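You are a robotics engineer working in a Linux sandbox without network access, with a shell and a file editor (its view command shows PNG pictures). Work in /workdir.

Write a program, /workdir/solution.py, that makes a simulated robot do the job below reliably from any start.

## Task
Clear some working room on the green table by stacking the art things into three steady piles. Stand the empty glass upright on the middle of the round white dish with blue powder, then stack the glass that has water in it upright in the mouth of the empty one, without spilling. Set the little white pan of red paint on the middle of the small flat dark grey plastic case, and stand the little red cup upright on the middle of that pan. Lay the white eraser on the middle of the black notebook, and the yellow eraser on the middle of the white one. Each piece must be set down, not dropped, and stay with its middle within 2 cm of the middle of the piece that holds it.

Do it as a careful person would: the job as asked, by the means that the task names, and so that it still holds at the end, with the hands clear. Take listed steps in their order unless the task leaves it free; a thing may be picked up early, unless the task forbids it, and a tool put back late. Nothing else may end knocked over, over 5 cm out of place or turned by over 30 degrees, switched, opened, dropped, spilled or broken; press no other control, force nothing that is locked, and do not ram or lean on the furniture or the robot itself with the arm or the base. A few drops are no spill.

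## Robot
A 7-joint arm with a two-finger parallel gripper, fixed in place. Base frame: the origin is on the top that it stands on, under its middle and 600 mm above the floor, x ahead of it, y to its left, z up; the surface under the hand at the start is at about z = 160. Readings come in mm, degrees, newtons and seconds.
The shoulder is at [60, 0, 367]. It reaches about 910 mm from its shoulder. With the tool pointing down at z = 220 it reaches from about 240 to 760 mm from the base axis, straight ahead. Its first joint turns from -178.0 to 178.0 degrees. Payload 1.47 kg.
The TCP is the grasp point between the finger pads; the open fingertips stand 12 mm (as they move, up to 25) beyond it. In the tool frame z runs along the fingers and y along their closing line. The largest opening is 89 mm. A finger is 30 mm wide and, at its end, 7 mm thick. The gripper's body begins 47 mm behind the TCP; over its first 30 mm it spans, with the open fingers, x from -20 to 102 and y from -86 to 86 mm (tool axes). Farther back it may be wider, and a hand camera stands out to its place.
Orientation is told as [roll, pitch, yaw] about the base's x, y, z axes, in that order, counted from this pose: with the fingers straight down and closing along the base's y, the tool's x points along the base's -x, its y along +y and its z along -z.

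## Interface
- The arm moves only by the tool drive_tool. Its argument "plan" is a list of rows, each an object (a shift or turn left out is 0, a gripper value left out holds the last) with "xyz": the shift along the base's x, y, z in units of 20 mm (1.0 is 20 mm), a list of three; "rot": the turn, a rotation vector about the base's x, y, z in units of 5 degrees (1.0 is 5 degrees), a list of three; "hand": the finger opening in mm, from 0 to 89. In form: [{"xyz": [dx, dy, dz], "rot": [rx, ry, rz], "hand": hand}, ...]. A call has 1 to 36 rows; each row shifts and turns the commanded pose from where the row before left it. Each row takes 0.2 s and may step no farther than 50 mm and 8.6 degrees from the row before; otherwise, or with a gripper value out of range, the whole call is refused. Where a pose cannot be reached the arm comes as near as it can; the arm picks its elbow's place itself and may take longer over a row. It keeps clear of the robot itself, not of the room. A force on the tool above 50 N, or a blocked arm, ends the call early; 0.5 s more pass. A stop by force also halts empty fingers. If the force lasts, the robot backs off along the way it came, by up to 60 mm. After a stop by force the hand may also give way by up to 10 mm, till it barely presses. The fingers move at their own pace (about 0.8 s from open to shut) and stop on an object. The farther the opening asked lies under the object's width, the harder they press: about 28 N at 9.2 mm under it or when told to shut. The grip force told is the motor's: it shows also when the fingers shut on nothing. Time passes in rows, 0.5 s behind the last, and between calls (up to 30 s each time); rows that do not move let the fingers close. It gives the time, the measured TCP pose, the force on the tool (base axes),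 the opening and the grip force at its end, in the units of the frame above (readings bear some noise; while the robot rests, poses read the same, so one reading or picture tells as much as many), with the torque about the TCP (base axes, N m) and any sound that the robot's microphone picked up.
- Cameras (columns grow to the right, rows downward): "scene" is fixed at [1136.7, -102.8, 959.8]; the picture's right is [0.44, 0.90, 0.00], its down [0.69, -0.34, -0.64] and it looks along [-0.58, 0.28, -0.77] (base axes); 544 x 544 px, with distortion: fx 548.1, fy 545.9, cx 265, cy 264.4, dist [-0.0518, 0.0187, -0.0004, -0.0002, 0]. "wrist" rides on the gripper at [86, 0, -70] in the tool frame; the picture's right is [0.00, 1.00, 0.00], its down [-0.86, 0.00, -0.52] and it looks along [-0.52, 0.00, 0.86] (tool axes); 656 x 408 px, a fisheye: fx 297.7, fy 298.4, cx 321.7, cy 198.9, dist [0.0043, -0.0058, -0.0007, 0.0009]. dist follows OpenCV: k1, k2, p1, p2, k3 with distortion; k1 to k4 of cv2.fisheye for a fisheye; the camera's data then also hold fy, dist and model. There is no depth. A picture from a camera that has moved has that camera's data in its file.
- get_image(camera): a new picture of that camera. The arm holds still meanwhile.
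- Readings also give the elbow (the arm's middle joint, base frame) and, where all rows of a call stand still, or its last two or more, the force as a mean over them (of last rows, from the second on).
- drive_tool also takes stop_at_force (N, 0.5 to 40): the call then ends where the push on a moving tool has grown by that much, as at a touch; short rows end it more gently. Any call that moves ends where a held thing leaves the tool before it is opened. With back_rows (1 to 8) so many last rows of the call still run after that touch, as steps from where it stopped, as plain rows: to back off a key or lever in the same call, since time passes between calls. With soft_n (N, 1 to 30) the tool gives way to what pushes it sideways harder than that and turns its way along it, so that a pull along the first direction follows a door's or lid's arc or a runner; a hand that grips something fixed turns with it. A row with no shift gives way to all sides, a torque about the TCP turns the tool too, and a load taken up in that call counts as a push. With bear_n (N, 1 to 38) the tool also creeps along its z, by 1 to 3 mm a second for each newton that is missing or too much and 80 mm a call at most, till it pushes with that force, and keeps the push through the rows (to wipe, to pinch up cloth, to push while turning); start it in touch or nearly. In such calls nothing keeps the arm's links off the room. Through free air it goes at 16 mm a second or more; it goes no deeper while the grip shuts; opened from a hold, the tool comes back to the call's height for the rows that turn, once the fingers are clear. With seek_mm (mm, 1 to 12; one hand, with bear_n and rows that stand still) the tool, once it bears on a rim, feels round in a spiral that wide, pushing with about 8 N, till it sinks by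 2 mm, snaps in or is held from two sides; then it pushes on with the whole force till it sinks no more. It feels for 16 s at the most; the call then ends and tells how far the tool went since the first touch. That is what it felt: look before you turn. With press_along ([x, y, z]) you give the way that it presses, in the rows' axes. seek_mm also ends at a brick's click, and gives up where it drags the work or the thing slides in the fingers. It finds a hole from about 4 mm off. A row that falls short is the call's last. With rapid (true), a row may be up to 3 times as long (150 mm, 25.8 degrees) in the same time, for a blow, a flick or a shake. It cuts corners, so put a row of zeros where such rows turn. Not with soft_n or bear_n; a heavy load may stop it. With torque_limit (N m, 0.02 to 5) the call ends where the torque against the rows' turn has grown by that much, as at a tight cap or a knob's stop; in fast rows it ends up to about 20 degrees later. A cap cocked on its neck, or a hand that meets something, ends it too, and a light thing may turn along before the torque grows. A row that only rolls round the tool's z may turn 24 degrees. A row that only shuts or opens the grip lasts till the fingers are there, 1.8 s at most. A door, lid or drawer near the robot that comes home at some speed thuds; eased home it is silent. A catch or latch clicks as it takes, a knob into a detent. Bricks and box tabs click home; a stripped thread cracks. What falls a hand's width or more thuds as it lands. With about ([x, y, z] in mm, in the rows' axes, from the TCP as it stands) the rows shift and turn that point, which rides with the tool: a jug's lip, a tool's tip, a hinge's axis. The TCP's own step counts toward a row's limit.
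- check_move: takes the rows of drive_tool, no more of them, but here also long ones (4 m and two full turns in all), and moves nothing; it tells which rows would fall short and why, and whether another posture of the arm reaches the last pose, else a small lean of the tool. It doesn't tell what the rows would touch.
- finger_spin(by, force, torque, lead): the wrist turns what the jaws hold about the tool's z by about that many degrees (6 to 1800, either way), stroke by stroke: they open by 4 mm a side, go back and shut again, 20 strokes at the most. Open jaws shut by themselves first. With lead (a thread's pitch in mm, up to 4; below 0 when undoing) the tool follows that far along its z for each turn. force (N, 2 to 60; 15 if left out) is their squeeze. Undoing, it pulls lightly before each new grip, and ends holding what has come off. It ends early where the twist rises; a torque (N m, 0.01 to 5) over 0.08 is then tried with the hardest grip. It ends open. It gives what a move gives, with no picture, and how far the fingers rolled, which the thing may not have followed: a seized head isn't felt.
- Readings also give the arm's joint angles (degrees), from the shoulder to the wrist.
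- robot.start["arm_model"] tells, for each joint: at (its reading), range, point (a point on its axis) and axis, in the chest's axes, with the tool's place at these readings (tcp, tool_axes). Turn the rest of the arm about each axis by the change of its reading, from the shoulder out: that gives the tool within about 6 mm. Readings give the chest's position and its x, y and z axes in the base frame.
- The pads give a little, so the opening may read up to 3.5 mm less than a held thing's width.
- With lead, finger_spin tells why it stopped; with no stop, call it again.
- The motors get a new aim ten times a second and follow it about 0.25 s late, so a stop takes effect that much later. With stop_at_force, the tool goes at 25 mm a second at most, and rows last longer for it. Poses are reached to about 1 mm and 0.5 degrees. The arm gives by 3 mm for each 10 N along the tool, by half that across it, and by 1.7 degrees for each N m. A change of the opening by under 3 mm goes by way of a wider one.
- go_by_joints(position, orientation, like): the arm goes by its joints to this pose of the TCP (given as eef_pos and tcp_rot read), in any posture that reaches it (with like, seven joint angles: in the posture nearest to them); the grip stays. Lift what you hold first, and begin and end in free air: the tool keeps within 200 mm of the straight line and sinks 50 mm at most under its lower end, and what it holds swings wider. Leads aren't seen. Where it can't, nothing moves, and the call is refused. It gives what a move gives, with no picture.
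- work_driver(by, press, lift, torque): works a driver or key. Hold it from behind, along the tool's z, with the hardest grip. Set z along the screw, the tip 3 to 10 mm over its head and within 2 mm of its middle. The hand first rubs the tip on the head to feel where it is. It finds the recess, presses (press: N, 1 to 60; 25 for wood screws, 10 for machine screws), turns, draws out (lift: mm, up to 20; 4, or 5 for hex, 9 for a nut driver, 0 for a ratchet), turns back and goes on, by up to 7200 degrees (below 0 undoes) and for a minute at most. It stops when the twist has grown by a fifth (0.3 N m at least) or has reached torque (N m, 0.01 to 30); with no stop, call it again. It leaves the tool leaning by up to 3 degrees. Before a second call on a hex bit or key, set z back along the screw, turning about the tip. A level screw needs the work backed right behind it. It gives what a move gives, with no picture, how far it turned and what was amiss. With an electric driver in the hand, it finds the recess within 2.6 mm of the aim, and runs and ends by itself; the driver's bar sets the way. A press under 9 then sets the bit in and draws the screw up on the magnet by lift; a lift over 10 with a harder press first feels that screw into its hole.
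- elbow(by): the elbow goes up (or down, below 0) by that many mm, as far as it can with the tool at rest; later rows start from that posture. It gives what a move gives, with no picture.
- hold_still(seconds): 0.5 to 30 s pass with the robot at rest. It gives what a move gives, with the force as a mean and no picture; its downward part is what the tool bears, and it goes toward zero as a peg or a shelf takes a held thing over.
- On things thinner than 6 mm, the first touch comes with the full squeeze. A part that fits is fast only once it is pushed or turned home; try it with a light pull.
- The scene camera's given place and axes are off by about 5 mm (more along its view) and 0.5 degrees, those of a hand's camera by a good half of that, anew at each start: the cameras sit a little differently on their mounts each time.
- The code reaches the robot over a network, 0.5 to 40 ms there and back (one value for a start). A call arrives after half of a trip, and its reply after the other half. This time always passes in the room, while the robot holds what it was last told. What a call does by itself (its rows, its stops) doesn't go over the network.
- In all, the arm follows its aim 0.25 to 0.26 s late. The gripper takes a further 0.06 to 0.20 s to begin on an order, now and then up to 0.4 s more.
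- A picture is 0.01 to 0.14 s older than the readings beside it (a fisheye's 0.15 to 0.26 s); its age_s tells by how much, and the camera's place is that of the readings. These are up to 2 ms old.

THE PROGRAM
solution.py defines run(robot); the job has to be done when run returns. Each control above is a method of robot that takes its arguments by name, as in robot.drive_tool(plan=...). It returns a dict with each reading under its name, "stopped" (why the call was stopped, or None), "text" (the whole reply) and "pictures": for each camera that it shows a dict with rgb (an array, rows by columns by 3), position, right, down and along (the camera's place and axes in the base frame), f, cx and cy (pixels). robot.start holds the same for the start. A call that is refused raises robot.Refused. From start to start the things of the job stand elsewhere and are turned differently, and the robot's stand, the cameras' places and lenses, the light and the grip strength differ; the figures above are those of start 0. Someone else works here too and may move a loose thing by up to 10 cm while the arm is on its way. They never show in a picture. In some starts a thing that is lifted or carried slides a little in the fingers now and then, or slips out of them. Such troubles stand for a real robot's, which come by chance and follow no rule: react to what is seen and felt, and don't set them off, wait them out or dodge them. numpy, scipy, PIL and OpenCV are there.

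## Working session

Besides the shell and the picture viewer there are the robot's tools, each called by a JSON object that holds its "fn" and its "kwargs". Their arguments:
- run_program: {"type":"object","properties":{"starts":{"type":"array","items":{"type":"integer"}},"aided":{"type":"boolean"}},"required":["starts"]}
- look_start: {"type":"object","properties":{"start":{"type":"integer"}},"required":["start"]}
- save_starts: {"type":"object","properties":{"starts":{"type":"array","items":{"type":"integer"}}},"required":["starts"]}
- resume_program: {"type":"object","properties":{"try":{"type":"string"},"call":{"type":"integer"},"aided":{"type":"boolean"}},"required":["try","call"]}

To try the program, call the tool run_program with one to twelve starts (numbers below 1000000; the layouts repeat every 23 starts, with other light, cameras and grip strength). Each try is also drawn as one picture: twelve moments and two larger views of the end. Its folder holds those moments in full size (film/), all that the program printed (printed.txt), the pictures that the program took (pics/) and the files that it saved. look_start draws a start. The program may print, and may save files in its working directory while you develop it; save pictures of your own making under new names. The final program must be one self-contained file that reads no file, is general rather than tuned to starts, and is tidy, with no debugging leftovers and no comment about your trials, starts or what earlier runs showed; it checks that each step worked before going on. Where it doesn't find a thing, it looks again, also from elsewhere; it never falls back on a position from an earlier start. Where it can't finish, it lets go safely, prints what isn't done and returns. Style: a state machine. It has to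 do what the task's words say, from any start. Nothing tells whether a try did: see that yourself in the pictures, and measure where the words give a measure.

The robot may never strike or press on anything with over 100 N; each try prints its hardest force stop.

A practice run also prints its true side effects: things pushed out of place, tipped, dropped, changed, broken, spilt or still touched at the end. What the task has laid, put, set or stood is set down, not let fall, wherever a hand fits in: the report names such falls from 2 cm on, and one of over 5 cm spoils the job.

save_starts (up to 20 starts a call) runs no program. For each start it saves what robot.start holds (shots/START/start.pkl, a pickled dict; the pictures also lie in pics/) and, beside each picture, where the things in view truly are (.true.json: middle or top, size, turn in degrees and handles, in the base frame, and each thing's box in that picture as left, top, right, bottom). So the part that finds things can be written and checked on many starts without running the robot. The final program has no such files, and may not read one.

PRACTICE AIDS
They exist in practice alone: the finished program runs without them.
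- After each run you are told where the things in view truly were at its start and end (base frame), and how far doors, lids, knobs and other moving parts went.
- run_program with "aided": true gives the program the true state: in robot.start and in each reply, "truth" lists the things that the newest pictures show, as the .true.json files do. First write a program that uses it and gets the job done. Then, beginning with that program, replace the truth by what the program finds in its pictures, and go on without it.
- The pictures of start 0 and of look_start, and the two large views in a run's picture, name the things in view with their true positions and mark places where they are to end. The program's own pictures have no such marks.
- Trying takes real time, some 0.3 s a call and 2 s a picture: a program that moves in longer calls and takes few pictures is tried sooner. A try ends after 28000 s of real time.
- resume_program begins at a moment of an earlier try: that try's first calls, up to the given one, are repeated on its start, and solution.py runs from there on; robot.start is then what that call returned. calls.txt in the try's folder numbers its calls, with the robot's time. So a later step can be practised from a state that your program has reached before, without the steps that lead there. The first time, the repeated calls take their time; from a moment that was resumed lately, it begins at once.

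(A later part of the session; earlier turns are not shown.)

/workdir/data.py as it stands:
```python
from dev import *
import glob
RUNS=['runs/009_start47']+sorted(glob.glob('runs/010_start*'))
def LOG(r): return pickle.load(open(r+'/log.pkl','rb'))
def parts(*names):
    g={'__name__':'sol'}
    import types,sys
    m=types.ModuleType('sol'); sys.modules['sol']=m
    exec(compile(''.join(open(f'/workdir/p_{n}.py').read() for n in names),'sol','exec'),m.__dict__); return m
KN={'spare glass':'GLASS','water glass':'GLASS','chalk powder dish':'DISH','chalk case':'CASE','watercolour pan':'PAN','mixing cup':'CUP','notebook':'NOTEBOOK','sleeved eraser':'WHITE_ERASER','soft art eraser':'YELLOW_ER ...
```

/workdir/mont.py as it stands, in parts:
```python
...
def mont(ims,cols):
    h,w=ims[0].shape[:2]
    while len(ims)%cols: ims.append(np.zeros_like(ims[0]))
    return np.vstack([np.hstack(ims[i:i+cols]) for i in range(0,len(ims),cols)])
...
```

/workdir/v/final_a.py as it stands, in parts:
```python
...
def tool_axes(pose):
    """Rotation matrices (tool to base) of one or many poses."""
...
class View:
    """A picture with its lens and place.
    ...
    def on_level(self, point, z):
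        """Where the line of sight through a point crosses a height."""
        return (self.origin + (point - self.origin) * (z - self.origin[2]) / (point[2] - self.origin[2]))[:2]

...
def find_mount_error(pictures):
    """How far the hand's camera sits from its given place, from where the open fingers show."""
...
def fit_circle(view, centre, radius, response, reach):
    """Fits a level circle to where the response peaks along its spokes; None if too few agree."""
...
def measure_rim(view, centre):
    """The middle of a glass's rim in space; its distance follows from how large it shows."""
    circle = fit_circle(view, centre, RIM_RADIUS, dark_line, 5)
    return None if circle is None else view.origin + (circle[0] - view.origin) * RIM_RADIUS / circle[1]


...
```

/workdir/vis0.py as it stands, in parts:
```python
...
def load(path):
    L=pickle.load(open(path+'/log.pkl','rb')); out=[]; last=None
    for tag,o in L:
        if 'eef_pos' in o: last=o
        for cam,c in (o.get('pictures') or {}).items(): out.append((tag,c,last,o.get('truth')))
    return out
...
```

{"fn": "run_program", "kwargs": {"starts": [1000,1001,1002,1003,1004,1005,1006,1007,1008,1009,1010,1011]}}

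```text
start 1000: the program ran to its end; ended at 348 s after 144 calls; force stops 0; side effects: none; picture: runs/019_start1000/film.png
truly, at the start (base frame, mm): spare glass middle [829.0, 336.0, 206.0], turned 179.0 degrees; chalk powder dish middle [672.0, 310.0, 165.0], turned 175.0 degrees; water glass middle [873.0, 139.0, 206.0], turned -155.0 degrees; watercolour pan middle [386.0, 237.0, 166.0], turned -108.0 degrees; chalk case middle [561.0, 296.0, 165.0], turned 0.0 degrees; mixing cup middle [404.0, 128.0, 170.0], turned -154.0 degrees; sleeved eraser middle [539.0, 199.0, 166.0], turned 180.0 degrees; notebook middle [495.0, 440.0, 167.0], turned -90.0 degrees; soft art eraser middle [640.0, 157.0, 166.0], turned 180.0 degrees; electric pencil sharpener plug middle [450.0, 45.0, 175.0], turned 180.0 degrees; light box power button middle [445.0, -45.0, 182.0], slid to -0.0 (shut 0.0, open 2.0); electric pencil sharpener cord middle [545.0, 84.0, 168.0]; electric pencil sharpener middle [700.0, 55.0, 216.0], turned 180.0 degrees; spray bottle trigger middle [142.0, -196.0, 225.0], turned to -0.0 degrees (shut 0.0, open 20.0); shavings drawer middle [700.0, 77.0, 186.0], turned 180.0 degrees; light box middle [610.0, -185.0, 171.0], turned 180.0 degrees
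truly, at the end (base frame, mm): spare glass middle [673.0, 310.0, 215.0], turned -179.0 degrees; chalk powder dish middle [672.0, 310.0, 165.0], turned 175.0 degrees; water glass middle [674.0, 310.0, 288.0], turned -128.0 degrees; watercolour pan middle [560.0, 295.0, 178.0], turned 3.0 degrees; chalk case middle [561.0, 296.0, 165.0], turned 0.0 degrees; mixing cup middle [560.0, 294.0, 193.0], turned -2.0 degrees; sleeved eraser middle [494.0, 440.0, 179.0], turned 179.0 degrees; notebook middle [495.0, 440.0, 167.0], turned -90.0 degrees; soft art eraser middle [496.0, 439.0, 191.0], turned 179.0 degrees; electric pencil sharpener plug middle [450.0, 45.0, 175.0], turned 180.0 degrees; electric pencil sharpener cord middle [545.0, 84.0, 168.0]; light box power button middle [445.0, -45.0, 182.0], slid to -0.0 (shut 0.0, open 2.0); chalk case lid middle [561.0, 296.0, 171.0], turned to -0.0 degrees (shut 0.0, open 140.0); electric pencil sharpener middle [700.0, 55.0, 216.0], turned 180.0 degrees; shavings drawer middle [700.0, 77.0, 186.0], turned 180.0 degrees
truly, parts that move: light box power button slides from 0 (shut) to 2 (open) mm: -0 at the start, -0 to -0 on the way, -0 at the end; spray bottle trigger turns from 0 (shut) to 20 (open) degrees: -0 at the start, -0 to -0 on the way, -0 at the end; chalk case lid turns from 0 (shut) to 140 (open) degrees: -0 at the start, -0 to -0 on the way, -0 at the end
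The empty glass is on the dish, 2 mm from its middle.
The glass of water is on the empty glass, 0 mm from its middle.
The paint pan is on the grey case, 1 mm from its middle.
The red cup is on the paint pan, 2 mm from its middle.
TAKE: the fingers did not close on the white eraser
The white eraser is on the notebook, 2 mm from its middle.
The yellow eraser is on the white eraser, 2 mm from its middle.
All three piles stand.

start 1001: the program ran to its end; ended at 304 s after 127 calls; force stops 0; side effects: none; picture: runs/019_start1001/film.png
truly, at the start (base frame, mm): spare glass middle [851.0, -397.0, 206.0], turned 46.0 degrees; chalk powder dish middle [742.0, -308.0, 165.0], turned -58.0 degrees; water glass middle [708.0, -531.0, 206.0], turned -81.0 degrees; watercolour pan middle [583.0, -275.0, 166.0], turned 172.0 degrees; chalk case middle [594.0, -170.0, 165.0], turned 135.0 degrees; mixing cup middle [610.0, -371.0, 170.0], turned -118.0 degrees; sleeved eraser middle [642.0, -238.0, 166.0], turned 135.0 degrees; notebook middle [687.0, 13.0, 167.0], turned -179.0 degrees; soft art eraser middle [399.0, -190.0, 166.0], turned 135.0 degrees; light box power button middle [283.0, -346.0, 182.0], slid to -0.0 (shut 0.0, open 2.0); electric pencil sharpener plug middle [350.0, -286.0, 175.0], turned 135.0 degrees; spray bottle trigger middle [-37.0, -239.0, 225.0], turned to -0.0 degrees (shut 0.0, open 20.0); electric pencil sharpener cord middle [445.0, -326.0, 168.0]
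truly, at the end (base frame, mm): spare glass middle [742.0, -309.0, 215.0], turned 49.0 degrees; chalk powder dish middle [742.0, -308.0, 165.0], turned -58.0 degrees; water glass middle [742.0, -309.0, 289.0], turned -56.0 degrees; watercolour pan middle [594.0, -171.0, 178.0], turned 135.0 degrees; chalk case middle [594.0, -170.0, 165.0], turned 135.0 degrees; mixing cup middle [596.0, -173.0, 193.0], turned 130.0 degrees; sleeved eraser middle [683.0, 15.0, 179.0], turned 91.0 degrees; notebook middle [687.0, 13.0, 167.0], turned -179.0 degrees; soft art eraser middle [682.0, 15.0, 191.0], turned -90.0 degrees; electric pencil sharpener plug middle [350.0, -286.0, 175.0], turned 135.0 degrees; electric pencil sharpener cord middle [445.0, -326.0, 168.0]; chalk case lid middle [594.0, -170.0, 171.0], turned to -0.0 degrees (shut 0.0, open 140.0); light box power button middle [283.0, -346.0, 182.0], slid to -0.0 (shut 0.0, open 2.0); electric pencil sharpener middle [534.0, -456.0, 216.0], turned 135.0 degrees; shavings drawer middle [550.0, -440.0, 186.0], turned 135.0 degrees
truly, parts that move: light box power button slides from 0 (shut) to 2 (open) mm: -0 at the start, -0 to -0 on the way, -0 at the end; spray bottle trigger turns from 0 (shut) to 20 (open) degrees: -0 at the start, -0 to -0 on the way, -0 at the end; chalk case lid turns from 0 (shut) to 140 (open) degrees: -0 at the start, -0 to -0 on the way, -0 at the end
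The empty glass is on the dish, 1 mm from its middle.
The glass of water is on the empty glass, 0 mm from its middle.
The paint pan is on the grey case, 1 mm from its middle.
The red cup is on the paint pan, 0 mm from its middle.
The white eraser is on the notebook, 2 mm from its middle.
The yellow eraser is on the white eraser, 1 mm from its middle.
All three piles stand.

start 1002: the program ran to its end; ended at 327 s after 131 calls; force stops 0; side effects: none; picture: runs/019_start1002/film.png
truly, at the start (base frame, mm): spare glass middle [695.0, 353.0, 206.0], turned 16.0 degrees; chalk powder dish middle [839.0, 232.0, 165.0], turned -68.0 degrees; water glass middle [936.0, -85.0, 206.0], turned 135.0 degrees; watercolour pan middle [399.0, 122.0, 166.0], turned -86.0 degrees; chalk case middle [543.0, 317.0, 165.0], turned -40.0 degrees; mixing cup middle [727.0, 253.0, 170.0], turned -178.0 degrees; sleeved eraser middle [624.0, 176.0, 166.0], turned 180.0 degrees; notebook middle [517.0, 488.0, 167.0], turned -87.0 degrees; soft art eraser middle [430.0, 228.0, 166.0], turned 180.0 degrees; light box power button middle [445.0, -45.0, 182.0], slid to -0.0 (shut 0.0, open 2.0); electric pencil sharpener plug middle [450.0, 45.0, 175.0], turned 180.0 degrees; spray bottle trigger middle [142.0, -196.0, 225.0], turned to -0.0 degrees (shut 0.0, open 20.0)
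truly, at the end (base frame, mm): spare glass middle [840.0, 234.0, 215.0], turned 3.0 degrees; chalk powder dish middle [839.0, 232.0, 165.0], turned -68.0 degrees; water glass middle [840.0, 234.0, 288.0], turned 159.0 degrees; watercolour pan middle [542.0, 319.0, 178.0], turned 141.0 degrees; chalk case middle [543.0, 317.0, 165.0], turned -40.0 degrees; mixing cup middle [540.0, 322.0, 193.0], turned -37.0 degrees; sleeved eraser middle [517.0, 488.0, 179.0], turned -177.0 degrees; notebook middle [517.0, 488.0, 167.0], turned -87.0 degrees; soft art eraser middle [516.0, 488.0, 191.0], turned -177.0 degrees; electric pencil sharpener plug middle [450.0, 45.0, 175.0], turned 180.0 degrees; electric pencil sharpener cord middle [545.0, 84.0, 168.0]; light box power button middle [445.0, -45.0, 182.0], slid to -0.0 (shut 0.0, open 2.0); chalk case lid middle [543.0, 317.0, 171.0], turned to -0.0 degrees (shut 0.0, open 140.0); electric pencil sharpener middle [700.0, 55.0, 216.0], turned 180.0 degrees; shavings drawer middle [700.0, 77.0, 186.0], turned 180.0 degrees
truly, parts that move: light box power button slides from 0 (shut) to 2 (open) mm: -0 at the start, -0 to -0 on the way, -0 at the end; spray bottle trigger turns from 0 (shut) to 20 (open) degrees: -0 at the start, -0 to -0 on the way, -0 at the end; chalk case lid turns from 0 (shut) to 140 (open) degrees: -0 at the start, -0 to -0 on the way, -0 at the end
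The empty glass is on the dish, 2 mm from its middle.
The glass of water is on the empty glass, 1 mm from its middle.
The paint pan is on the grey case, 3 mm from its middle.
The red cup is on the paint pan, 5 mm from its middle.
The white eraser is on the notebook, 2 mm from its middle.
The yellow eraser is on the white eraser, 1 mm from its middle.
All three piles stand.

start 1003: the program ran to its end; ended at 296 s after 130 calls; force stops 0; side effects: none; picture: runs/019_start1003/film.png
truly, at the start (base frame, mm): spare glass middle [584.0, 286.0, 206.0], turned 175.0 degrees; chalk powder dish middle [879.0, 236.0, 165.0], turned 23.0 degrees; water glass middle [720.0, 237.0, 206.0], turned 84.0 degrees; watercolour pan middle [446.0, 203.0, 166.0], turned -151.0 degrees; chalk case middle [556.0, 158.0, 165.0], turned -7.0 degrees; mixing cup middle [482.0, 331.0, 170.0], turned 157.0 degrees; sleeved eraser middle [677.0, 153.0, 166.0], turned 180.0 degrees; notebook middle [506.0, 498.0, 167.0], turned 76.0 degrees; soft art eraser middle [388.0, 287.0, 166.0], turned 180.0 degrees; light box power button middle [445.0, -45.0, 182.0], slid to -0.0 (shut 0.0, open 2.0); light box middle [610.0, -185.0, 171.0], turned 180.0 degrees; electric pencil sharpener plug middle [450.0, 45.0, 175.0], turned 180.0 degrees; spray bottle trigger middle [142.0, -196.0, 225.0], turned to -0.0 degrees (shut 0.0, open 20.0); electric pencil sharpener cord middle [545.0, 84.0, 168.0]; electric pencil sharpener middle [700.0, 55.0, 216.0], turned 180.0 degrees
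truly, at the end (base frame, mm): spare glass middle [878.0, 237.0, 215.0], turned 168.0 degrees; chalk powder dish middle [879.0, 236.0, 165.0], turned 23.0 degrees; water glass middle [878.0, 237.0, 289.0], turned 81.0 degrees; watercolour pan middle [557.0, 158.0, 178.0], turned 174.0 degrees; chalk case middle [556.0, 158.0, 165.0], turned -7.0 degrees; mixing cup middle [559.0, 159.0, 193.0], turned 178.0 degrees; sleeved eraser middle [505.0, 501.0, 179.0], turned -14.0 degrees; notebook middle [506.0, 498.0, 167.0], turned 76.0 degrees; soft art eraser middle [505.0, 501.0, 191.0], turned 165.0 degrees; electric pencil sharpener plug middle [450.0, 45.0, 175.0], turned 180.0 degrees; chalk case lid middle [556.0, 158.0, 171.0], turned to -0.0 degrees (shut 0.0, open 140.0); electric pencil sharpener cord middle [545.0, 84.0, 168.0]; light box power button middle [445.0, -45.0, 182.0], slid to -0.0 (shut 0.0, open 2.0); electric pencil sharpener middle [700.0, 55.0, 216.0], turned 180.0 degrees; shavings drawer middle [700.0, 77.0, 186.0], turned 180.0 degrees
truly, parts that move: light box power button slides from 0 (shut) to 2 (open) mm: -0 at the start, -0 to -0 on the way, -0 at the end; spray bottle trigger turns from 0 (shut) to 20 (open) degrees: -0 at the start, -0 to -0 on the way, -0 at the end; chalk case lid turns from 0 (shut) to 140 (open) degrees: -0 at the start, -0 to -0 on the way, -0 at the end
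The empty glass is on the dish, 1 mm from its middle.
The glass of water is on the empty glass, 0 mm from its middle.
The paint pan is on the grey case, 2 mm from its middle.
The red cup is on the paint pan, 1 mm from its middle.
The white eraser is on the notebook, 1 mm from its middle.
The yellow eraser is on the white eraser, 1 mm from its middle.
All three piles stand.

start 1004: the program ran to its end; ended at 342 s after 139 calls; force stops 0; side effects: none; picture: runs/019_start1004/film.png
truly, at the start (base frame, mm): spare glass middle [784.0, 344.0, 206.0], turned -15.0 degrees; chalk powder dish middle [740.0, 220.0, 165.0], turned -180.0 degrees; water glass middle [951.0, -80.0, 206.0], turned -137.0 degrees; watercolour pan middle [463.0, 290.0, 166.0], turned -165.0 degrees; chalk case middle [566.0, 287.0, 165.0], turned -54.0 degrees; mixing cup middle [402.0, 132.0, 170.0], turned -61.0 degrees; sleeved eraser middle [587.0, 212.0, 166.0], turned -180.0 degrees; notebook middle [495.0, 472.0, 167.0], turned 37.0 degrees; soft art eraser middle [405.0, 243.0, 166.0], turned 180.0 degrees; electric pencil sharpener plug middle [450.0, 45.0, 175.0], turned -180.0 degrees; light box power button middle [445.0, -45.0, 182.0], slid to -0.0 (shut 0.0, open 2.0); electric pencil sharpener cord middle [545.0, 84.0, 168.0]; chalk case lid middle [566.0, 287.0, 171.0], turned to -0.0 degrees (shut 0.0, open 140.0); spray bottle trigger middle [143.0, -196.0, 225.0], turned to -0.0 degrees (shut 0.0, open 20.0)
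truly, at the end (base frame, mm): spare glass middle [742.0, 219.0, 215.0], turned -28.0 degrees; chalk powder dish middle [740.0, 220.0, 165.0], turned 180.0 degrees; water glass middle [742.0, 219.0, 288.0], turned -114.0 degrees; watercolour pan middle [567.0, 287.0, 178.0], turned 126.0 degrees; chalk case middle [566.0, 287.0, 165.0], turned -54.0 degrees; mixing cup middle [568.0, 287.0, 193.0], turned -55.0 degrees; sleeved eraser middle [499.0, 474.0, 179.0], turned 126.0 degrees; notebook middle [495.0, 472.0, 167.0], turned 37.0 degrees; soft art eraser middle [499.0, 474.0, 191.0], turned 126.0 degrees; electric pencil sharpener plug middle [450.0, 45.0, 175.0], turned -180.0 degrees; electric pencil sharpener cord middle [545.0, 84.0, 168.0]; chalk case lid middle [566.0, 287.0, 171.0], turned to -0.0 degrees (shut 0.0, open 140.0); light box power button middle [445.0, -45.0, 182.0], slid to -0.0 (shut 0.0, open 2.0); electric pencil sharpener middle [700.0, 55.0, 216.0], turned -180.0 degrees; shavings drawer middle [700.0, 78.0, 186.0], turned 180.0 degrees
truly, parts that move: light box power button slides from 0 (shut) to 2 (open) mm: -0 at the start, -0 to -0 on the way, -0 at the end; chalk case lid turns from 0 (shut) to 140 (open) degrees: -0 at the start, -0 to -0 on the way, -0 at the end; spray bottle trigger turns from 0 (shut) to 20 (open) degrees: -0 at the start, -0 to -0 on the way, -0 at the end
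The empty glass is on the dish, 1 mm from its middle.
The glass of water is on the empty glass, 0 mm from its middle.
The paint pan is on the grey case, 1 mm from its middle.
The red cup is on the paint pan, 1 mm from its middle.
The white eraser is on the notebook, 2 mm from its middle.
TAKE: the fingers did not close on the yellow eraser
The yellow eraser is on the white eraser, 2 mm from its middle.
All three piles stand.

start 1005: the program ran to its end; ended at 296 s after 128 calls; force stops 0; side effects: none; picture: runs/019_start1005/film.png
truly, at the start (base frame, mm): spare glass middle [861.0, 337.0, 206.0], turned -128.0 degrees; chalk powder dish middle [714.0, 255.0, 165.0], turned 2.0 degrees; water glass middle [909.0, 202.0, 206.0], turned -89.0 degrees; watercolour pan middle [444.0, 174.0, 166.0], turned 140.0 degrees; chalk case middle [603.0, 268.0, 165.0], turned 51.0 degrees; mixing cup middle [519.0, 225.0, 170.0], turned 19.0 degrees; sleeved eraser middle [564.0, 151.0, 166.0], turned 180.0 degrees; notebook middle [515.0, 429.0, 167.0], turned -4.0 degrees; soft art eraser middle [471.0, 292.0, 166.0], turned 180.0 degrees; electric pencil sharpener plug middle [450.0, 45.0, 175.0], turned 180.0 degrees; light box power button middle [445.0, -45.0, 182.0], slid to -0.0 (shut 0.0, open 2.0); electric pencil sharpener cord middle [545.0, 84.0, 168.0]; electric pencil sharpener middle [700.0, 55.0, 216.0], turned 180.0 degrees; spray bottle trigger middle [142.0, -196.0, 225.0], turned to -0.0 degrees (shut 0.0, open 20.0); glue cap middle [260.0, -70.0, 76.0], turned 180.0 degrees; light box middle [610.0, -185.0, 171.0], turned 180.0 degrees
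truly, at the end (base frame, mm): spare glass middle [714.0, 256.0, 215.0], turned -130.0 degrees; chalk powder dish middle [714.0, 255.0, 165.0], turned 2.0 degrees; water glass middle [714.0, 256.0, 288.0], turned -81.0 degrees; watercolour pan middle [603.0, 271.0, 178.0], turned -135.0 degrees; chalk case middle [603.0, 268.0, 165.0], turned 51.0 degrees; mixing cup middle [603.0, 273.0, 193.0], turned 46.0 degrees; sleeved eraser middle [516.0, 431.0, 179.0], turned -94.0 degrees; notebook middle [515.0, 429.0, 167.0], turned -4.0 degrees; soft art eraser middle [514.0, 432.0, 191.0], turned 87.0 degrees; electric pencil sharpener plug middle [450.0, 45.0, 175.0], turned 180.0 degrees; electric pencil sharpener cord middle [545.0, 84.0, 168.0]; light box power button middle [445.0, -45.0, 182.0], slid to -0.0 (shut 0.0, open 2.0); chalk case lid middle [603.0, 268.0, 171.0], turned to -0.0 degrees (shut 0.0, open 140.0); electric pencil sharpener middle [700.0, 55.0, 216.0], turned 180.0 degrees; shavings drawer middle [700.0, 77.0, 186.0], turned 180.0 degrees
truly, parts that move: light box power button slides from 0 (shut) to 2 (open) mm: -0 at the start, -0 to -0 on the way, -0 at the end; spray bottle trigger turns from 0 (shut) to 20 (open) degrees: -0 at the start, -0 to -0 on the way, -0 at the end; chalk case lid turns from 0 (shut) to 140 (open) degrees: -0 at the start, -0 to -0 on the way, -0 at the end
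The empty glass is on the dish, 1 mm from its middle.
The glass of water is on the empty glass, 1 mm from its middle.
The paint pan is on the grey case, 1 mm from its middle.
The red cup is on the paint pan, 1 mm from its middle.
The white eraser is on the notebook, 3 mm from its middle.
The yellow eraser is on the white eraser, 2 mm from its middle.
All three piles stand.

start 1006: the program ran to its end; ended at 303 s after 124 calls; force stops 0; side effects: none; picture: runs/019_start1006/film.png
truly, at the start (base frame, mm): spare glass middle [680.0, 310.0, 206.0], turned 180.0 degrees; chalk powder dish middle [833.0, 279.0, 165.0], turned 19.0 degrees; water glass middle [941.0, -142.0, 206.0], turned -164.0 degrees; watercolour pan middle [406.0, 164.0, 166.0], turned 25.0 degrees; chalk case middle [537.0, 215.0, 165.0], turned 177.0 degrees; mixing cup middle [558.0, 153.0, 170.0], turned 35.0 degrees; sleeved eraser middle [641.0, 231.0, 166.0], turned 180.0 degrees; notebook middle [521.0, 421.0, 167.0], turned -8.0 degrees; soft art eraser middle [386.0, 390.0, 166.0], turned 180.0 degrees; electric pencil sharpener plug middle [450.0, -5.0, 175.0], turned 180.0 degrees; light box power button middle [445.0, -95.0, 182.0], slid to -0.0 (shut 0.0, open 2.0); electric pencil sharpener cord middle [545.0, 34.0, 168.0]; electric pencil sharpener middle [700.0, 5.0, 216.0], turned 180.0 degrees
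truly, at the end (base frame, mm): spare glass middle [834.0, 278.0, 215.0], turned 174.0 degrees; chalk powder dish middle [833.0, 279.0, 165.0], turned 19.0 degrees; water glass middle [833.0, 279.0, 288.0], turned -134.0 degrees; watercolour pan middle [537.0, 216.0, 178.0], turned -2.0 degrees; chalk case middle [537.0, 215.0, 165.0], turned 177.0 degrees; mixing cup middle [538.0, 217.0, 193.0], turned 176.0 degrees; sleeved eraser middle [524.0, 420.0, 179.0], turned -98.0 degrees; notebook middle [521.0, 421.0, 167.0], turned -8.0 degrees; soft art eraser middle [524.0, 419.0, 191.0], turned -99.0 degrees; electric pencil sharpener plug middle [450.0, -5.0, 175.0], turned 180.0 degrees; electric pencil sharpener cord middle [545.0, 34.0, 168.0]; light box power button middle [445.0, -95.0, 182.0], slid to -0.0 (shut 0.0, open 2.0); electric pencil sharpener middle [700.0, 5.0, 216.0], turned 180.0 degrees; chalk case lid middle [537.0, 215.0, 171.0], turned to -0.0 degrees (shut 0.0, open 140.0); shavings drawer middle [700.0, 27.0, 186.0], turned 180.0 degrees; light box middle [610.0, -235.0, 171.0], turned 180.0 degrees
truly, parts that move: light box power button slides from 0 (shut) to 2 (open) mm: -0 at the start, -0 to -0 on the way, -0 at the end; chalk case lid turns from 0 (shut) to 140 (open) degrees: -0 at the start, -0 to -0 on the way, -0 at the end; spray bottle trigger turns from 0 (shut) to 20 (open) degrees: -0 at the start, -0 to -0 on the way, -0 at the end
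The empty glass is on the dish, 0 mm from its middle.
The glass of water is on the empty glass, 0 mm from its middle.
The paint pan is on the grey case, 1 mm from its middle.
The red cup is on the paint pan, 2 mm from its middle.
The white eraser is on the notebook, 2 mm from its middle.
The yellow eraser is on the white eraser, 2 mm from its middle.
All three piles stand.

start 1007: the program ran to its end; ended at 279 s after 123 calls; force stops 0; side effects: none; picture: runs/019_start1007/film.png
truly, at the start (base frame, mm): spare glass middle [726.0, 288.0, 206.0], turned 104.0 degrees; chalk powder dish middle [860.0, 310.0, 165.0], turned -79.0 degrees; water glass middle [922.0, -25.0, 206.0], turned -173.0 degrees; watercolour pan middle [499.0, 293.0, 166.0], turned -28.0 degrees; chalk case middle [671.0, 197.0, 165.0], turned 154.0 degrees; mixing cup middle [487.0, 220.0, 170.0], turned 23.0 degrees; sleeved eraser middle [586.0, 181.0, 166.0], turned 180.0 degrees; notebook middle [460.0, 469.0, 167.0], turned 143.0 degrees; soft art eraser middle [420.0, 146.0, 166.0], turned 180.0 degrees; spray bottle trigger middle [142.0, -196.0, 225.0], turned to -0.0 degrees (shut 0.0, open 20.0); light box power button middle [445.0, -45.0, 182.0], slid to -0.0 (shut 0.0, open 2.0); electric pencil sharpener plug middle [450.0, 45.0, 175.0], turned 180.0 degrees; glue cap middle [260.0, -70.0, 76.0], turned 180.0 degrees; electric pencil sharpener cord middle [545.0, 84.0, 168.0]
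truly, at the end (base frame, mm): spare glass middle [862.0, 310.0, 215.0], turned 102.0 degrees; chalk powder dish middle [860.0, 310.0, 165.0], turned -79.0 degrees; water glass middle [862.0, 310.0, 288.0], turned -151.0 degrees; watercolour pan middle [671.0, 198.0, 178.0], turned -27.0 degrees; chalk case middle [671.0, 197.0, 165.0], turned 154.0 degrees; mixing cup middle [671.0, 198.0, 193.0], turned -25.0 degrees; sleeved eraser middle [459.0, 472.0, 179.0], turned -128.0 degrees; notebook middle [460.0, 469.0, 167.0], turned 143.0 degrees; soft art eraser middle [458.0, 472.0, 191.0], turned -129.0 degrees; electric pencil sharpener plug middle [450.0, 45.0, 175.0], turned 180.0 degrees; electric pencil sharpener cord middle [545.0, 84.0, 168.0]; light box power button middle [445.0, -45.0, 182.0], slid to -0.0 (shut 0.0, open 2.0); electric pencil sharpener middle [700.0, 55.0, 216.0], turned 180.0 degrees; chalk case lid middle [671.0, 197.0, 171.0], turned to -0.0 degrees (shut 0.0, open 140.0); shavings drawer middle [700.0, 77.0, 186.0], turned 180.0 degrees
truly, parts that move: spray bottle trigger turns from 0 (shut) to 20 (open) degrees: -0 at the start, -0 to -0 on the way, -0 at the end; light box power button slides from 0 (shut) to 2 (open) mm: -0 at the start, -0 to -0 on the way, -0 at the end; chalk case lid turns from 0 (shut) to 140 (open) degrees: -0 at the start, -0 to -0 on the way, -0 at the end
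The empty glass is on the dish, 1 mm from its middle.
The glass of water is on the empty glass, 1 mm from its middle.
The paint pan is on the grey case, 1 mm from its middle.
The red cup is on the paint pan, 2 mm from its middle.
The white eraser is on the notebook, 1 mm from its middle.
The yellow eraser is on the white eraser, 2 mm from its middle.
All three piles stand.

start 1008: the program ran to its end; ended at 301 s after 127 calls; force stops 0; side effects: none; picture: runs/019_start1008/film.png
truly, at the start (base frame, mm): spare glass middle [713.0, 346.0, 206.0], turned -24.0 degrees; chalk powder dish middle [811.0, 214.0, 165.0], turned 73.0 degrees; water glass middle [906.0, 49.0, 206.0], turned -82.0 degrees; watercolour pan middle [417.0, 133.0, 166.0], turned -161.0 degrees; chalk case middle [579.0, 276.0, 165.0], turned -136.0 degrees; mixing cup middle [508.0, 287.0, 170.0], turned 66.0 degrees; sleeved eraser middle [619.0, 149.0, 166.0], turned 180.0 degrees; notebook middle [472.0, 452.0, 167.0], turned -92.0 degrees; soft art eraser middle [597.0, 338.0, 166.0], turned 180.0 degrees; chalk case lid middle [579.0, 276.0, 171.0], turned to -0.0 degrees (shut 0.0, open 140.0); electric pencil sharpener plug middle [450.0, 45.0, 175.0], turned 180.0 degrees; electric pencil sharpener cord middle [545.0, 84.0, 168.0]
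truly, at the end (base frame, mm): spare glass middle [812.0, 212.0, 215.0], turned -36.0 degrees; chalk powder dish middle [811.0, 214.0, 165.0], turned 73.0 degrees; water glass middle [812.0, 212.0, 289.0], turned -70.0 degrees; watercolour pan middle [579.0, 277.0, 178.0], turned 45.0 degrees; chalk case middle [579.0, 276.0, 165.0], turned -136.0 degrees; mixing cup middle [579.0, 277.0, 193.0], turned 45.0 degrees; sleeved eraser middle [473.0, 453.0, 179.0], turned 178.0 degrees; notebook middle [472.0, 452.0, 167.0], turned -92.0 degrees; soft art eraser middle [474.0, 451.0, 191.0], turned 176.0 degrees; electric pencil sharpener plug middle [450.0, 45.0, 175.0], turned 180.0 degrees; electric pencil sharpener cord middle [545.0, 84.0, 168.0]; chalk case lid middle [579.0, 276.0, 171.0], turned to -0.0 degrees (shut 0.0, open 140.0); light box power button middle [445.0, -45.0, 182.0], slid to -0.0 (shut 0.0, open 2.0); electric pencil sharpener middle [700.0, 55.0, 216.0], turned 180.0 degrees; shavings drawer middle [700.0, 77.0, 186.0], turned 180.0 degrees
truly, parts that move: chalk case lid turns from 0 (shut) to 140 (open) degrees: -0 at the start, -0 to -0 on the way, -0 at the end; light box power button slides from 0 (shut) to 2 (open) mm: -0 at the start, -0 to -0 on the way, -0 at the end
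The empty glass is on the dish, 0 mm from its middle.
The glass of water is on the empty glass, 0 mm from its middle.
The paint pan is on the grey case, 2 mm from its middle.
The red cup is on the paint pan, 1 mm from its middle.
The white eraser is on the notebook, 2 mm from its middle.
The yellow eraser is on the white eraser, 0 mm from its middle.
All three piles stand.

start 1009: the program ran to its end; ended at 299 s after 126 calls; force stops 0; side effects: none; picture: runs/019_start1009/film.png
truly, at the start (base frame, mm): spare glass middle [680.0, 360.0, 206.0], turned 180.0 degrees; chalk powder dish middle [819.0, 274.0, 165.0], turned -123.0 degrees; water glass middle [913.0, -42.0, 206.0], turned 111.0 degrees; watercolour pan middle [607.0, 268.0, 166.0], turned -150.0 degrees; chalk case middle [540.0, 300.0, 165.0], turned 180.0 degrees; mixing cup middle [530.0, 173.0, 170.0], turned -21.0 degrees; sleeved eraser middle [754.0, 149.0, 166.0], turned 180.0 degrees; notebook middle [555.0, 528.0, 167.0], turned 179.0 degrees; soft art eraser middle [388.0, 121.0, 166.0], turned 180.0 degrees; light box power button middle [445.0, -45.0, 182.0], slid to -0.0 (shut 0.0, open 2.0); electric pencil sharpener plug middle [450.0, 45.0, 175.0], turned 180.0 degrees; electric pencil sharpener cord middle [545.0, 84.0, 168.0]; spray bottle trigger middle [142.0, -196.0, 225.0], turned to -0.0 degrees (shut 0.0, open 20.0); electric pencil sharpener middle [700.0, 55.0, 216.0], turned 180.0 degrees; light box middle [610.0, -185.0, 171.0], turned 180.0 degrees; glue cap middle [260.0, -70.0, 76.0], turned 180.0 degrees
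truly, at the end (base frame, mm): spare glass middle [820.0, 275.0, 215.0], turned 169.0 degrees; chalk powder dish middle [819.0, 274.0, 165.0], turned -123.0 degrees; water glass middle [820.0, 275.0, 289.0], turned 134.0 degrees; watercolour pan middle [541.0, 300.0, 178.0], turned 180.0 degrees; chalk case middle [540.0, 300.0, 165.0], turned 180.0 degrees; mixing cup middle [543.0, 301.0, 193.0], turned 3.0 degrees; sleeved eraser middle [553.0, 527.0, 179.0], turned -106.0 degrees; notebook middle [555.0, 528.0, 167.0], turned 179.0 degrees; soft art eraser middle [552.0, 528.0, 191.0], turned -105.0 degrees; electric pencil sharpener plug middle [450.0, 45.0, 175.0], turned 180.0 degrees; electric pencil sharpener cord middle [545.0, 84.0, 168.0]; chalk case lid middle [540.0, 300.0, 171.0], turned to -0.0 degrees (shut 0.0, open 140.0); light box power button middle [445.0, -45.0, 182.0], slid to -0.0 (shut 0.0, open 2.0); electric pencil sharpener middle [700.0, 55.0, 216.0], turned 180.0 degrees; shavings drawer middle [700.0, 77.0, 186.0], turned 180.0 degrees
truly, parts that move: light box power button slides from 0 (shut) to 2 (open) mm: -0 at the start, -0 to -0 on the way, -0 at the end; spray bottle trigger turns from 0 (shut) to 20 (open) degrees: -0 at the start, -0 to -0 on the way, -0 at the end; chalk case lid turns from 0 (shut) to 140 (open) degrees: -0 at the start, -0 to -0 on the way, -0 at the end
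The empty glass is on the dish, 0 mm from its middle.
The glass of water is on the empty glass, 1 mm from its middle.
The paint pan is on the grey case, 1 mm from its middle.
The red cup is on the paint pan, 1 mm from its middle.
The white eraser is on the notebook, 1 mm from its middle.
The yellow eraser is on the white eraser, 1 mm from its middle.
All three piles stand.

start 1010: the program ran to its end; ended at 286 s after 124 calls; force stops 0; side effects: none; picture: runs/019_start1010/film.png
truly, at the start (base frame, mm): spare glass middle [680.0, 310.0, 206.0], turned 180.0 degrees; chalk powder dish middle [817.0, 272.0, 165.0], turned 115.0 degrees; water glass middle [809.0, 79.0, 206.0], turned -3.0 degrees; watercolour pan middle [456.0, 261.0, 166.0], turned 20.0 degrees; chalk case middle [595.0, 266.0, 165.0], turned 146.0 degrees; mixing cup middle [570.0, 124.0, 170.0], turned -146.0 degrees; sleeved eraser middle [604.0, 207.0, 166.0], turned 180.0 degrees; notebook middle [598.0, 492.0, 167.0], turned 95.0 degrees; soft art eraser middle [520.0, 279.0, 166.0], turned 180.0 degrees; chalk case lid middle [595.0, 266.0, 171.0], turned to -0.0 degrees (shut 0.0, open 140.0)
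truly, at the end (base frame, mm): spare glass middle [817.0, 272.0, 215.0], turned 174.0 degrees; chalk powder dish middle [817.0, 272.0, 165.0], turned 115.0 degrees; water glass middle [818.0, 271.0, 288.0], turned 16.0 degrees; watercolour pan middle [596.0, 267.0, 178.0], turned -33.0 degrees; chalk case middle [595.0, 266.0, 165.0], turned 146.0 degrees; mixing cup middle [598.0, 267.0, 193.0], turned 151.0 degrees; sleeved eraser middle [598.0, 496.0, 179.0], turned -174.0 degrees; notebook middle [598.0, 492.0, 167.0], turned 95.0 degrees; soft art eraser middle [599.0, 496.0, 191.0], turned -173.0 degrees; electric pencil sharpener plug middle [450.0, -5.0, 175.0], turned 180.0 degrees; electric pencil sharpener cord middle [545.0, 34.0, 168.0]; light box power button middle [445.0, -95.0, 182.0], slid to -0.0 (shut 0.0, open 2.0); electric pencil sharpener middle [700.0, 5.0, 216.0], turned 180.0 degrees; chalk case lid middle [595.0, 266.0, 171.0], turned to -0.0 degrees (shut 0.0, open 140.0); shavings drawer middle [700.0, 27.0, 186.0], turned 180.0 degrees
truly, parts that move: chalk case lid turns from 0 (shut) to 140 (open) degrees: -0 at the start, -0 to -0 on the way, -0 at the end; light box power button slides from 0 (shut) to 2 (open) mm: -0 at the start, -0 to -0 on the way, -0 at the end
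The empty glass is on the dish, 1 mm from its middle.
The glass of water is on the empty glass, 1 mm from its middle.
The paint pan is on the grey case, 2 mm from its middle.
The red cup is on the paint pan, 1 mm from its middle.
The white eraser is on the notebook, 1 mm from its middle.
The yellow eraser is on the white eraser, 1 mm from its middle.
All three piles stand.

start 1011: the program ran to its end; ended at 341 s after 154 calls; force stops 0; side effects: none; picture: runs/019_start1011/film.png
truly, at the start (base frame, mm): spare glass middle [753.0, 292.0, 206.0], turned -21.0 degrees; chalk powder dish middle [881.0, 187.0, 165.0], turned 11.0 degrees; water glass middle [846.0, 23.0, 206.0], turned 154.0 degrees; watercolour pan middle [489.0, 241.0, 166.0], turned 178.0 degrees; chalk case middle [566.0, 252.0, 165.0], turned 107.0 degrees; mixing cup middle [397.0, 174.0, 170.0], turned 139.0 degrees; sleeved eraser middle [638.0, 192.0, 166.0], turned -180.0 degrees; notebook middle [519.0, 460.0, 167.0], turned 9.0 degrees; soft art eraser middle [530.0, 109.0, 166.0], turned -180.0 degrees; light box power button middle [445.0, -95.0, 182.0], slid to -0.0 (shut 0.0, open 2.0); spray bottle trigger middle [143.0, -246.0, 225.0], turned to -0.0 degrees (shut 0.0, open 20.0); electric pencil sharpener plug middle [450.0, -5.0, 175.0], turned -180.0 degrees; light box middle [610.0, -235.0, 171.0], turned -180.0 degrees
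truly, at the end (base frame, mm): spare glass middle [880.0, 187.0, 215.0], turned -30.0 degrees; chalk powder dish middle [881.0, 187.0, 165.0], turned 11.0 degrees; water glass middle [881.0, 187.0, 288.0], turned 166.0 degrees; watercolour pan middle [566.0, 253.0, 178.0], turned -72.0 degrees; chalk case middle [566.0, 252.0, 165.0], turned 107.0 degrees; mixing cup middle [566.0, 255.0, 193.0], turned -68.0 degrees; sleeved eraser middle [520.0, 463.0, 179.0], turned -81.0 degrees; notebook middle [519.0, 460.0, 167.0], turned 9.0 degrees; soft art eraser middle [518.0, 463.0, 191.0], turned 99.0 degrees; electric pencil sharpener plug middle [450.0, -5.0, 175.0], turned -180.0 degrees; electric pencil sharpener cord middle [545.0, 34.0, 168.0]; chalk case lid middle [566.0, 252.0, 171.0], turned to -0.0 degrees (shut 0.0, open 140.0); light box power button middle [445.0, -95.0, 182.0], slid to -0.0 (shut 0.0, open 2.0); electric pencil sharpener middle [700.0, 5.0, 216.0], turned -180.0 degrees; shavings drawer middle [700.0, 28.0, 186.0], turned 180.0 degrees
truly, parts that move: light box power button slides from 0 (shut) to 2 (open) mm: -0 at the start, -0 to -0 on the way, -0 at the end; spray bottle trigger turns from 0 (shut) to 20 (open) degrees: -0 at the start, -0 to -0 on the way, -0 at the end; chalk case lid turns from 0 (shut) to 140 (open) degrees: -0 at the start, -0 to -0 on the way, -0 at the end
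The empty glass is on the dish, 0 mm from its middle.
NEST: the glass of water did not settle in the empty glass
NEST: the glass of water did not settle in the empty glass
The glass of water is on the empty glass, 1 mm from its middle.
The paint pan is on the grey case, 1 mm from its middle.
The red cup is on the paint pan, 0 mm from its middle.
The white eraser is on the notebook, 2 mm from its middle.
The yellow eraser is on the white eraser, 2 mm from its middle.
All three piles stand.
```

```bash
cd /workdir && ls runs/019_start1011 runs/019_start1011/pics | head -60 | tr '\n' ' '; echo; sed -n 36,88p runs/019_start1011/calls.txt | cut -c1-230
```

```text
runs/019_start1011: calls.txt film film.png pics printed.txt solution.py  runs/019_start1011/pics: 000_scene.json 000_scene.png 000_wrist.json 000_wrist.png 005_wrist.json 005_wrist.png 007_wrist.json 007_wrist.png 009_wrist.json 009_wrist.png 012_wrist.json 012_wrist.png 014_wrist.json 014_wrist.png 017_wrist.json 017_wrist.png 020_wrist.json 020_wrist.png 022_wrist.json 022_wrist.png 025_wrist.json 025_wrist.png 034_wrist.json 034_wrist.png 040_wrist.json 040_wrist.png 043_wrist.json 043_wrist.png 053_wrist.json 053_wrist.png 058_wrist.json 058_wrist.png 060_wrist.json 060_wrist.png 062_wrist.json 062_wrist.png 068_wrist.json 068_wrist.png 073_wrist.json 073_wrist.png 075_wrist.json 075_wrist.png 077_wrist.json 077_wrist.png 083_wrist.json 083_wrist.png 088_wrist.json 088_wrist.png 090_wrist.json 090_wrist.png 092_wrist.json 
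36 97.7 s drive_tool
37 104.5 s drive_tool
38 106.2 s drive_tool
39 107.9 s drive_tool
40 110.9 s drive_tool
41 114.2 s drive_tool
42 114.3 s get_image
43 116.6 s drive_tool
44 118.7 s drive_tool
45 120.3 s drive_tool
46 120.3 s get_image
47 122.1 s drive_tool
48 122.1 s get_image
49 123.4 s drive_tool
50 123.4 s get_image
51 124.6 s drive_tool
52 126.5 s drive_tool
53 128.2 s drive_tool
54 130.8 s drive_tool
55 130.8 s get_image
56 133.2 s drive_tool
57 135.3 s drive_tool
58 136.8 s drive_tool
59 136.9 s get_image
60 138.7 s drive_tool
61 138.7 s get_image
62 140.0 s drive_tool
63 140.1 s get_image
64 141.3 s drive_tool
65 143.3 s drive_tool
66 145.1 s drive_tool
67 147.7 s drive_tool
68 147.7 s get_image
69 149.8 s drive_tool
70 152.1 s drive_tool
71 153.6 s drive_tool
72 153.7 s get_image
73 155.3 s drive_tool
74 155.4 s get_image
75 156.6 s drive_tool
76 156.7 s get_image
77 157.9 s drive_tool
78 162.7 s drive_tool
79 163.6 s drive_tool
80 165.7 s drive_tool
81 165.9 s get_image
82 168.3 s drive_tool
83 172.8 s drive_tool
84 177.2 s drive_tool
85 178.5 s drive_tool
86 178.6 s get_image
87 180.5 s drive_tool
88 185.2 s drive_tool
```

View /workdir/runs/019_start1011/film.png

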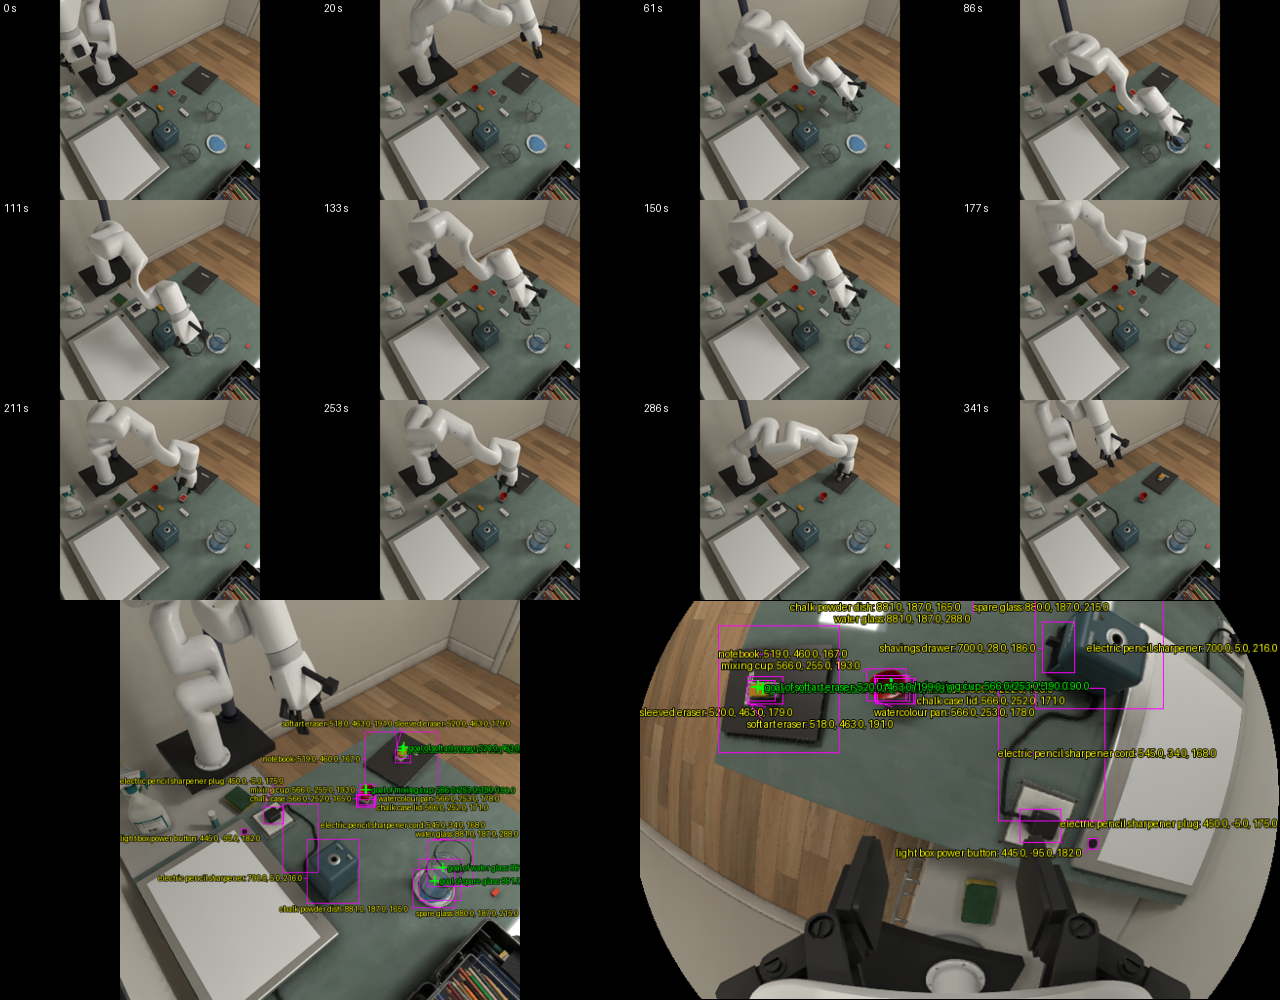

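```bash
cd /workdir && cat runs/019_start1011/pics/058_wrist.json | cut -c1-700; cat > t.py <<'EOF'
from data import *
import json
from PIL import Image
S=parts('head','post','arm','eye','world','plan')
def pic(r,n):
    j=json.load(open(f'{r}/pics/{n:03d}_wrist.json')); j['rgb']=np.array(Image.open(f'{r}/pics/{n:03d}_wrist.png').convert('RGB')); return j
r='runs/019_start1011'
me=S.find_mount_error([pic(r,n) for n in (5,7,9,12,14,17)]); print(me)
v=S.View(pic(r,40),88,me); rim=S.measure_rim(v,np.r_[880,187,261.]); print('mouth',rim.round(2),v.on_level(rim,261).round(2))
ims=[]
for n in (53,58,60,62,68,73,75,77,83,88,90,92):
    p=pic(r,n); v=S.View(p,78,me); tp=v.tool_place
    z=v.tool_axes[:,2]; lean=np.degrees(np.arccos(-z[2]))
    rim=S.measure_rim(v,tp+[0,0,13]); 
    if rim is None: print(n,'no rim'); continue
    base=rim-[0,0,92]; w=S.fit_circle(v,base+[0,0,45],35.1,S.water_edge,4)
    print(n,'lean',lean.round(1),'tcp',tp.round(1),'rim',rim.round(2),'water',w and ((w[0]-rim)[:2].round(2),round(w[1],2)))
    if n in(62,92): ims.append(p['rgb'][:,:,::-1].copy())
cv2.imwrite('v/a.png',mont(ims,2))
EOF
OMP_NUM_THREADS=1 python t.py; grep -h -A1 -E 'plan .* w 78.5|base' runs/017_*/trace.txt | grep -E 'plan|base' | awk '/plan/{n++; if(n%2==0||1) l=$6} /base/{print l, $0}' | sed -e 's/base \[[^]]*\]//' | cut -c1-100 | grep -v '\-[0-9][0-9]\.' | head -60
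```

```text
{"position": [902.3, 193.9, 469.8], "right": [0.2225, -0.975, -0.0017], "down": [-0.9629, -0.2194, -0.1571], "along": [0.1527, 0.0366, -0.9876], "f": 297.7, "cx": 321.7, "cy": 198.9, "fy": 298.4, "dist": [0.0043, -0.0058, -0.0007, 0.0009], "model": "fisheye", "age_s": 0.182}
[ 3.3  0.9 -0.8]
mouth [882.2 188.4 261.1] [882.2 188.4]
53 lean 39.7 tcp [794.4 168.2 365.9] rim [792.9 168.2 378.6] water (array([0.5, 0.1]), np.float64(35.13))
58 lean 40.1 tcp [882.1 189.5 360.8] rim [880.7 189.4 373.5] water (array([0.8, 0.2]), np.float64(35.0))
60 lean 40.1 tcp [882.4 188.  345. ] rim [880.9 187.9 357.6] water (array([2.2, 0.9]), np.float64(33.84))
62 lean 40.1 tcp [881.1 188.  345.2] rim [879.6 187.9 357.8] water (array([2.2, 0.8]), np.float64(33.85))
68 lean 39.6 tcp [791.5 168.3 366. ] rim [790.  168.3 378.8] water (array([0.5, 0. ]), np.float64(35.13))
73 lean 40.0 tcp [882.2 188.8 360.8] rim [880.7 188.7 373.5] water (array([ 0.5, -0. ]), np.float64(35.01))
75 lean 39.9 tcp [881.8 189.  344.6] rim [880.3 188.9 357.4] water (array([1.8, 0.4]), np.float64(34.1))
77 lean 40.0 tcp [881.7 188.1 344.7] rim [880.2 188.  357.4] water (array([1.9, 0.3]), np.float64(34.12))
83 lean 40.0 tcp [791.6 167.8 366.6] rim [790.  167.8 379.3] water (array([ 0.4, -0.1]), np.float64(35.14))
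88 lean 40.1 tcp [882.7 188.7 360.3] rim [881.2 188.6 373. ] water (array([0.4, 0.1]), np.float64(34.97))
90 lean 40.1 tcp [883.1 188.7 345.9] rim [881.6 188.6 358.6] water (array([1.7, 0.8]), np.float64(33.99))
92 lean 40.1 tcp [881.9 187.9 344.9] rim [880.4 187.9 357.5] water (array([1.5, 0.5]), np.float64(34.27))
50.0]    to holder [-0.42, 1.21] tilt [0.69, 1.04] ahead 0.6 drop 78.7
50.0]    to holder [-0.05, 0.4] tilt [0.63, 1.04] ahead 0.7 drop 78.3
50.0]    to holder [-0.2, 0.38] tilt [0.59, 1.02] ahead 0.5 drop 78.3
35.0]    to holder [0.53, -0.95] tilt [0.56, 0.26] ahead -0.7 drop 78.0
35.0]    to holder [0.3, 0.59] tilt [0.88, 0.08] ahead -0.1 drop 77.7
35.0]    to holder [0.08, 0.7] tilt [0.69, 0.19] ahead -0.3 drop 77.7
35.0]    to holder [0.63, -0.05] tilt [1.52, 0.17] ahead 0.3 drop 79.0
35.0]    to holder [-0.58, 0.54] tilt [1.21, 0.07] ahead -0.4 drop 78.9
35.0]    to holder [-0.31, -0.12] tilt [1.3, 0.12] ahead -0.0 drop 79.0
50.0]    to holder [0.68, 0.76] tilt [0.93, 1.11] ahead 1.4 drop 80.4
50.0]    to holder [-0.17, -1.03] tilt [0.87, 0.24] ahead 1.2 drop 80.2
50.0]    to holder [-0.55, -0.41] tilt [0.88, 0.3] ahead 1.0 drop 80.2
50.0]    to holder [0.18, 0.31] tilt [0.53, -0.37] ahead 0.6 drop 78.5
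50.0]    to holder [0.71, -0.46] tilt [0.44, -0.44] ahead 0.1 drop 78.5
50.0]    to holder [-0.28, -0.83] tilt [0.57, -0.61] ahead 0.2 drop 78.5
50.0]    to holder [0.44, -1.2] tilt [0.93, -0.05] ahead 1.5 drop 78.1
50.0]    to holder [-0.08, 1.45] tilt [1.07, 0.23] ahead 1.7 drop 78.1
50.0]    to holder [-0.36, 0.2] tilt [1.01, 0.09] ahead 1.4 drop 78.1
50.0]    to holder [0.92, 0.19] tilt [1.46, 0.04] ahead 0.8 drop 78.6
50.0]    to holder [-0.23, -0.25] tilt [1.28, 0.1] ahead 0.3 drop 78.4
50.0]    to holder [-0.23, -0.38] tilt [1.27, 0.07] ahead 0.3 drop 78.3
50.0]    to holder [1.38, -0.88] tilt [1.13, 0.34] ahead 13.2 drop 79.1
50.0]    to holder [-1.5, 0.13] tilt [-0.28, 0.0] ahead 11.8 drop 79.4
50.0]    to holder [-1.08, -0.26] tilt [0.21, -0.29] ahead 11.9 drop 78.9
50.0]    to holder [-0.2, 2.1] tilt [0.66, 0.96] ahead 1.7 drop 78.3
50.0]    to holder [0.5, -0.54] tilt [0.52, 0.82] ahead 1.2 drop 78.5
50.0]    to holder [-0.14, -0.62] tilt [0.5, 0.85] ahead 1.3 drop 78.5
50.0]    to holder [-0.2, 0.04] tilt [0.59, -0.63] ahead 0.4 drop 79.4
50.0]    to holder [0.6, -0.55] tilt [0.6, -0.62] ahead 0.2 drop 79.3
50.0]    to holder [-0.23, 0.16] tilt [0.61, -0.59] ahead 0.2 drop 79.7
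35.0]    to holder [-0.6, -1.56] tilt [0.81, 0.21] ahead 1.6 drop 78.7
35.0]    to holder [-0.35, 0.47] tilt [0.0, 0.0] ahead 0.7 drop 78.6
35.0]    to holder [-0.46, -0.15] tilt [0.0, 0.0] ahead 0.6 drop 78.9
40.0]    to holder [-1.15, 0.24] tilt [0.0, 0.0] ahead 0.3 drop 79.3
40.0]    to holder [2.55, 1.15] tilt [2.93, 0.82] ahead 3.2 drop 79.6
40.0]    to holder [2.06, -0.22] tilt [2.86, 0.7] ahead 3.0 drop 79.2
```

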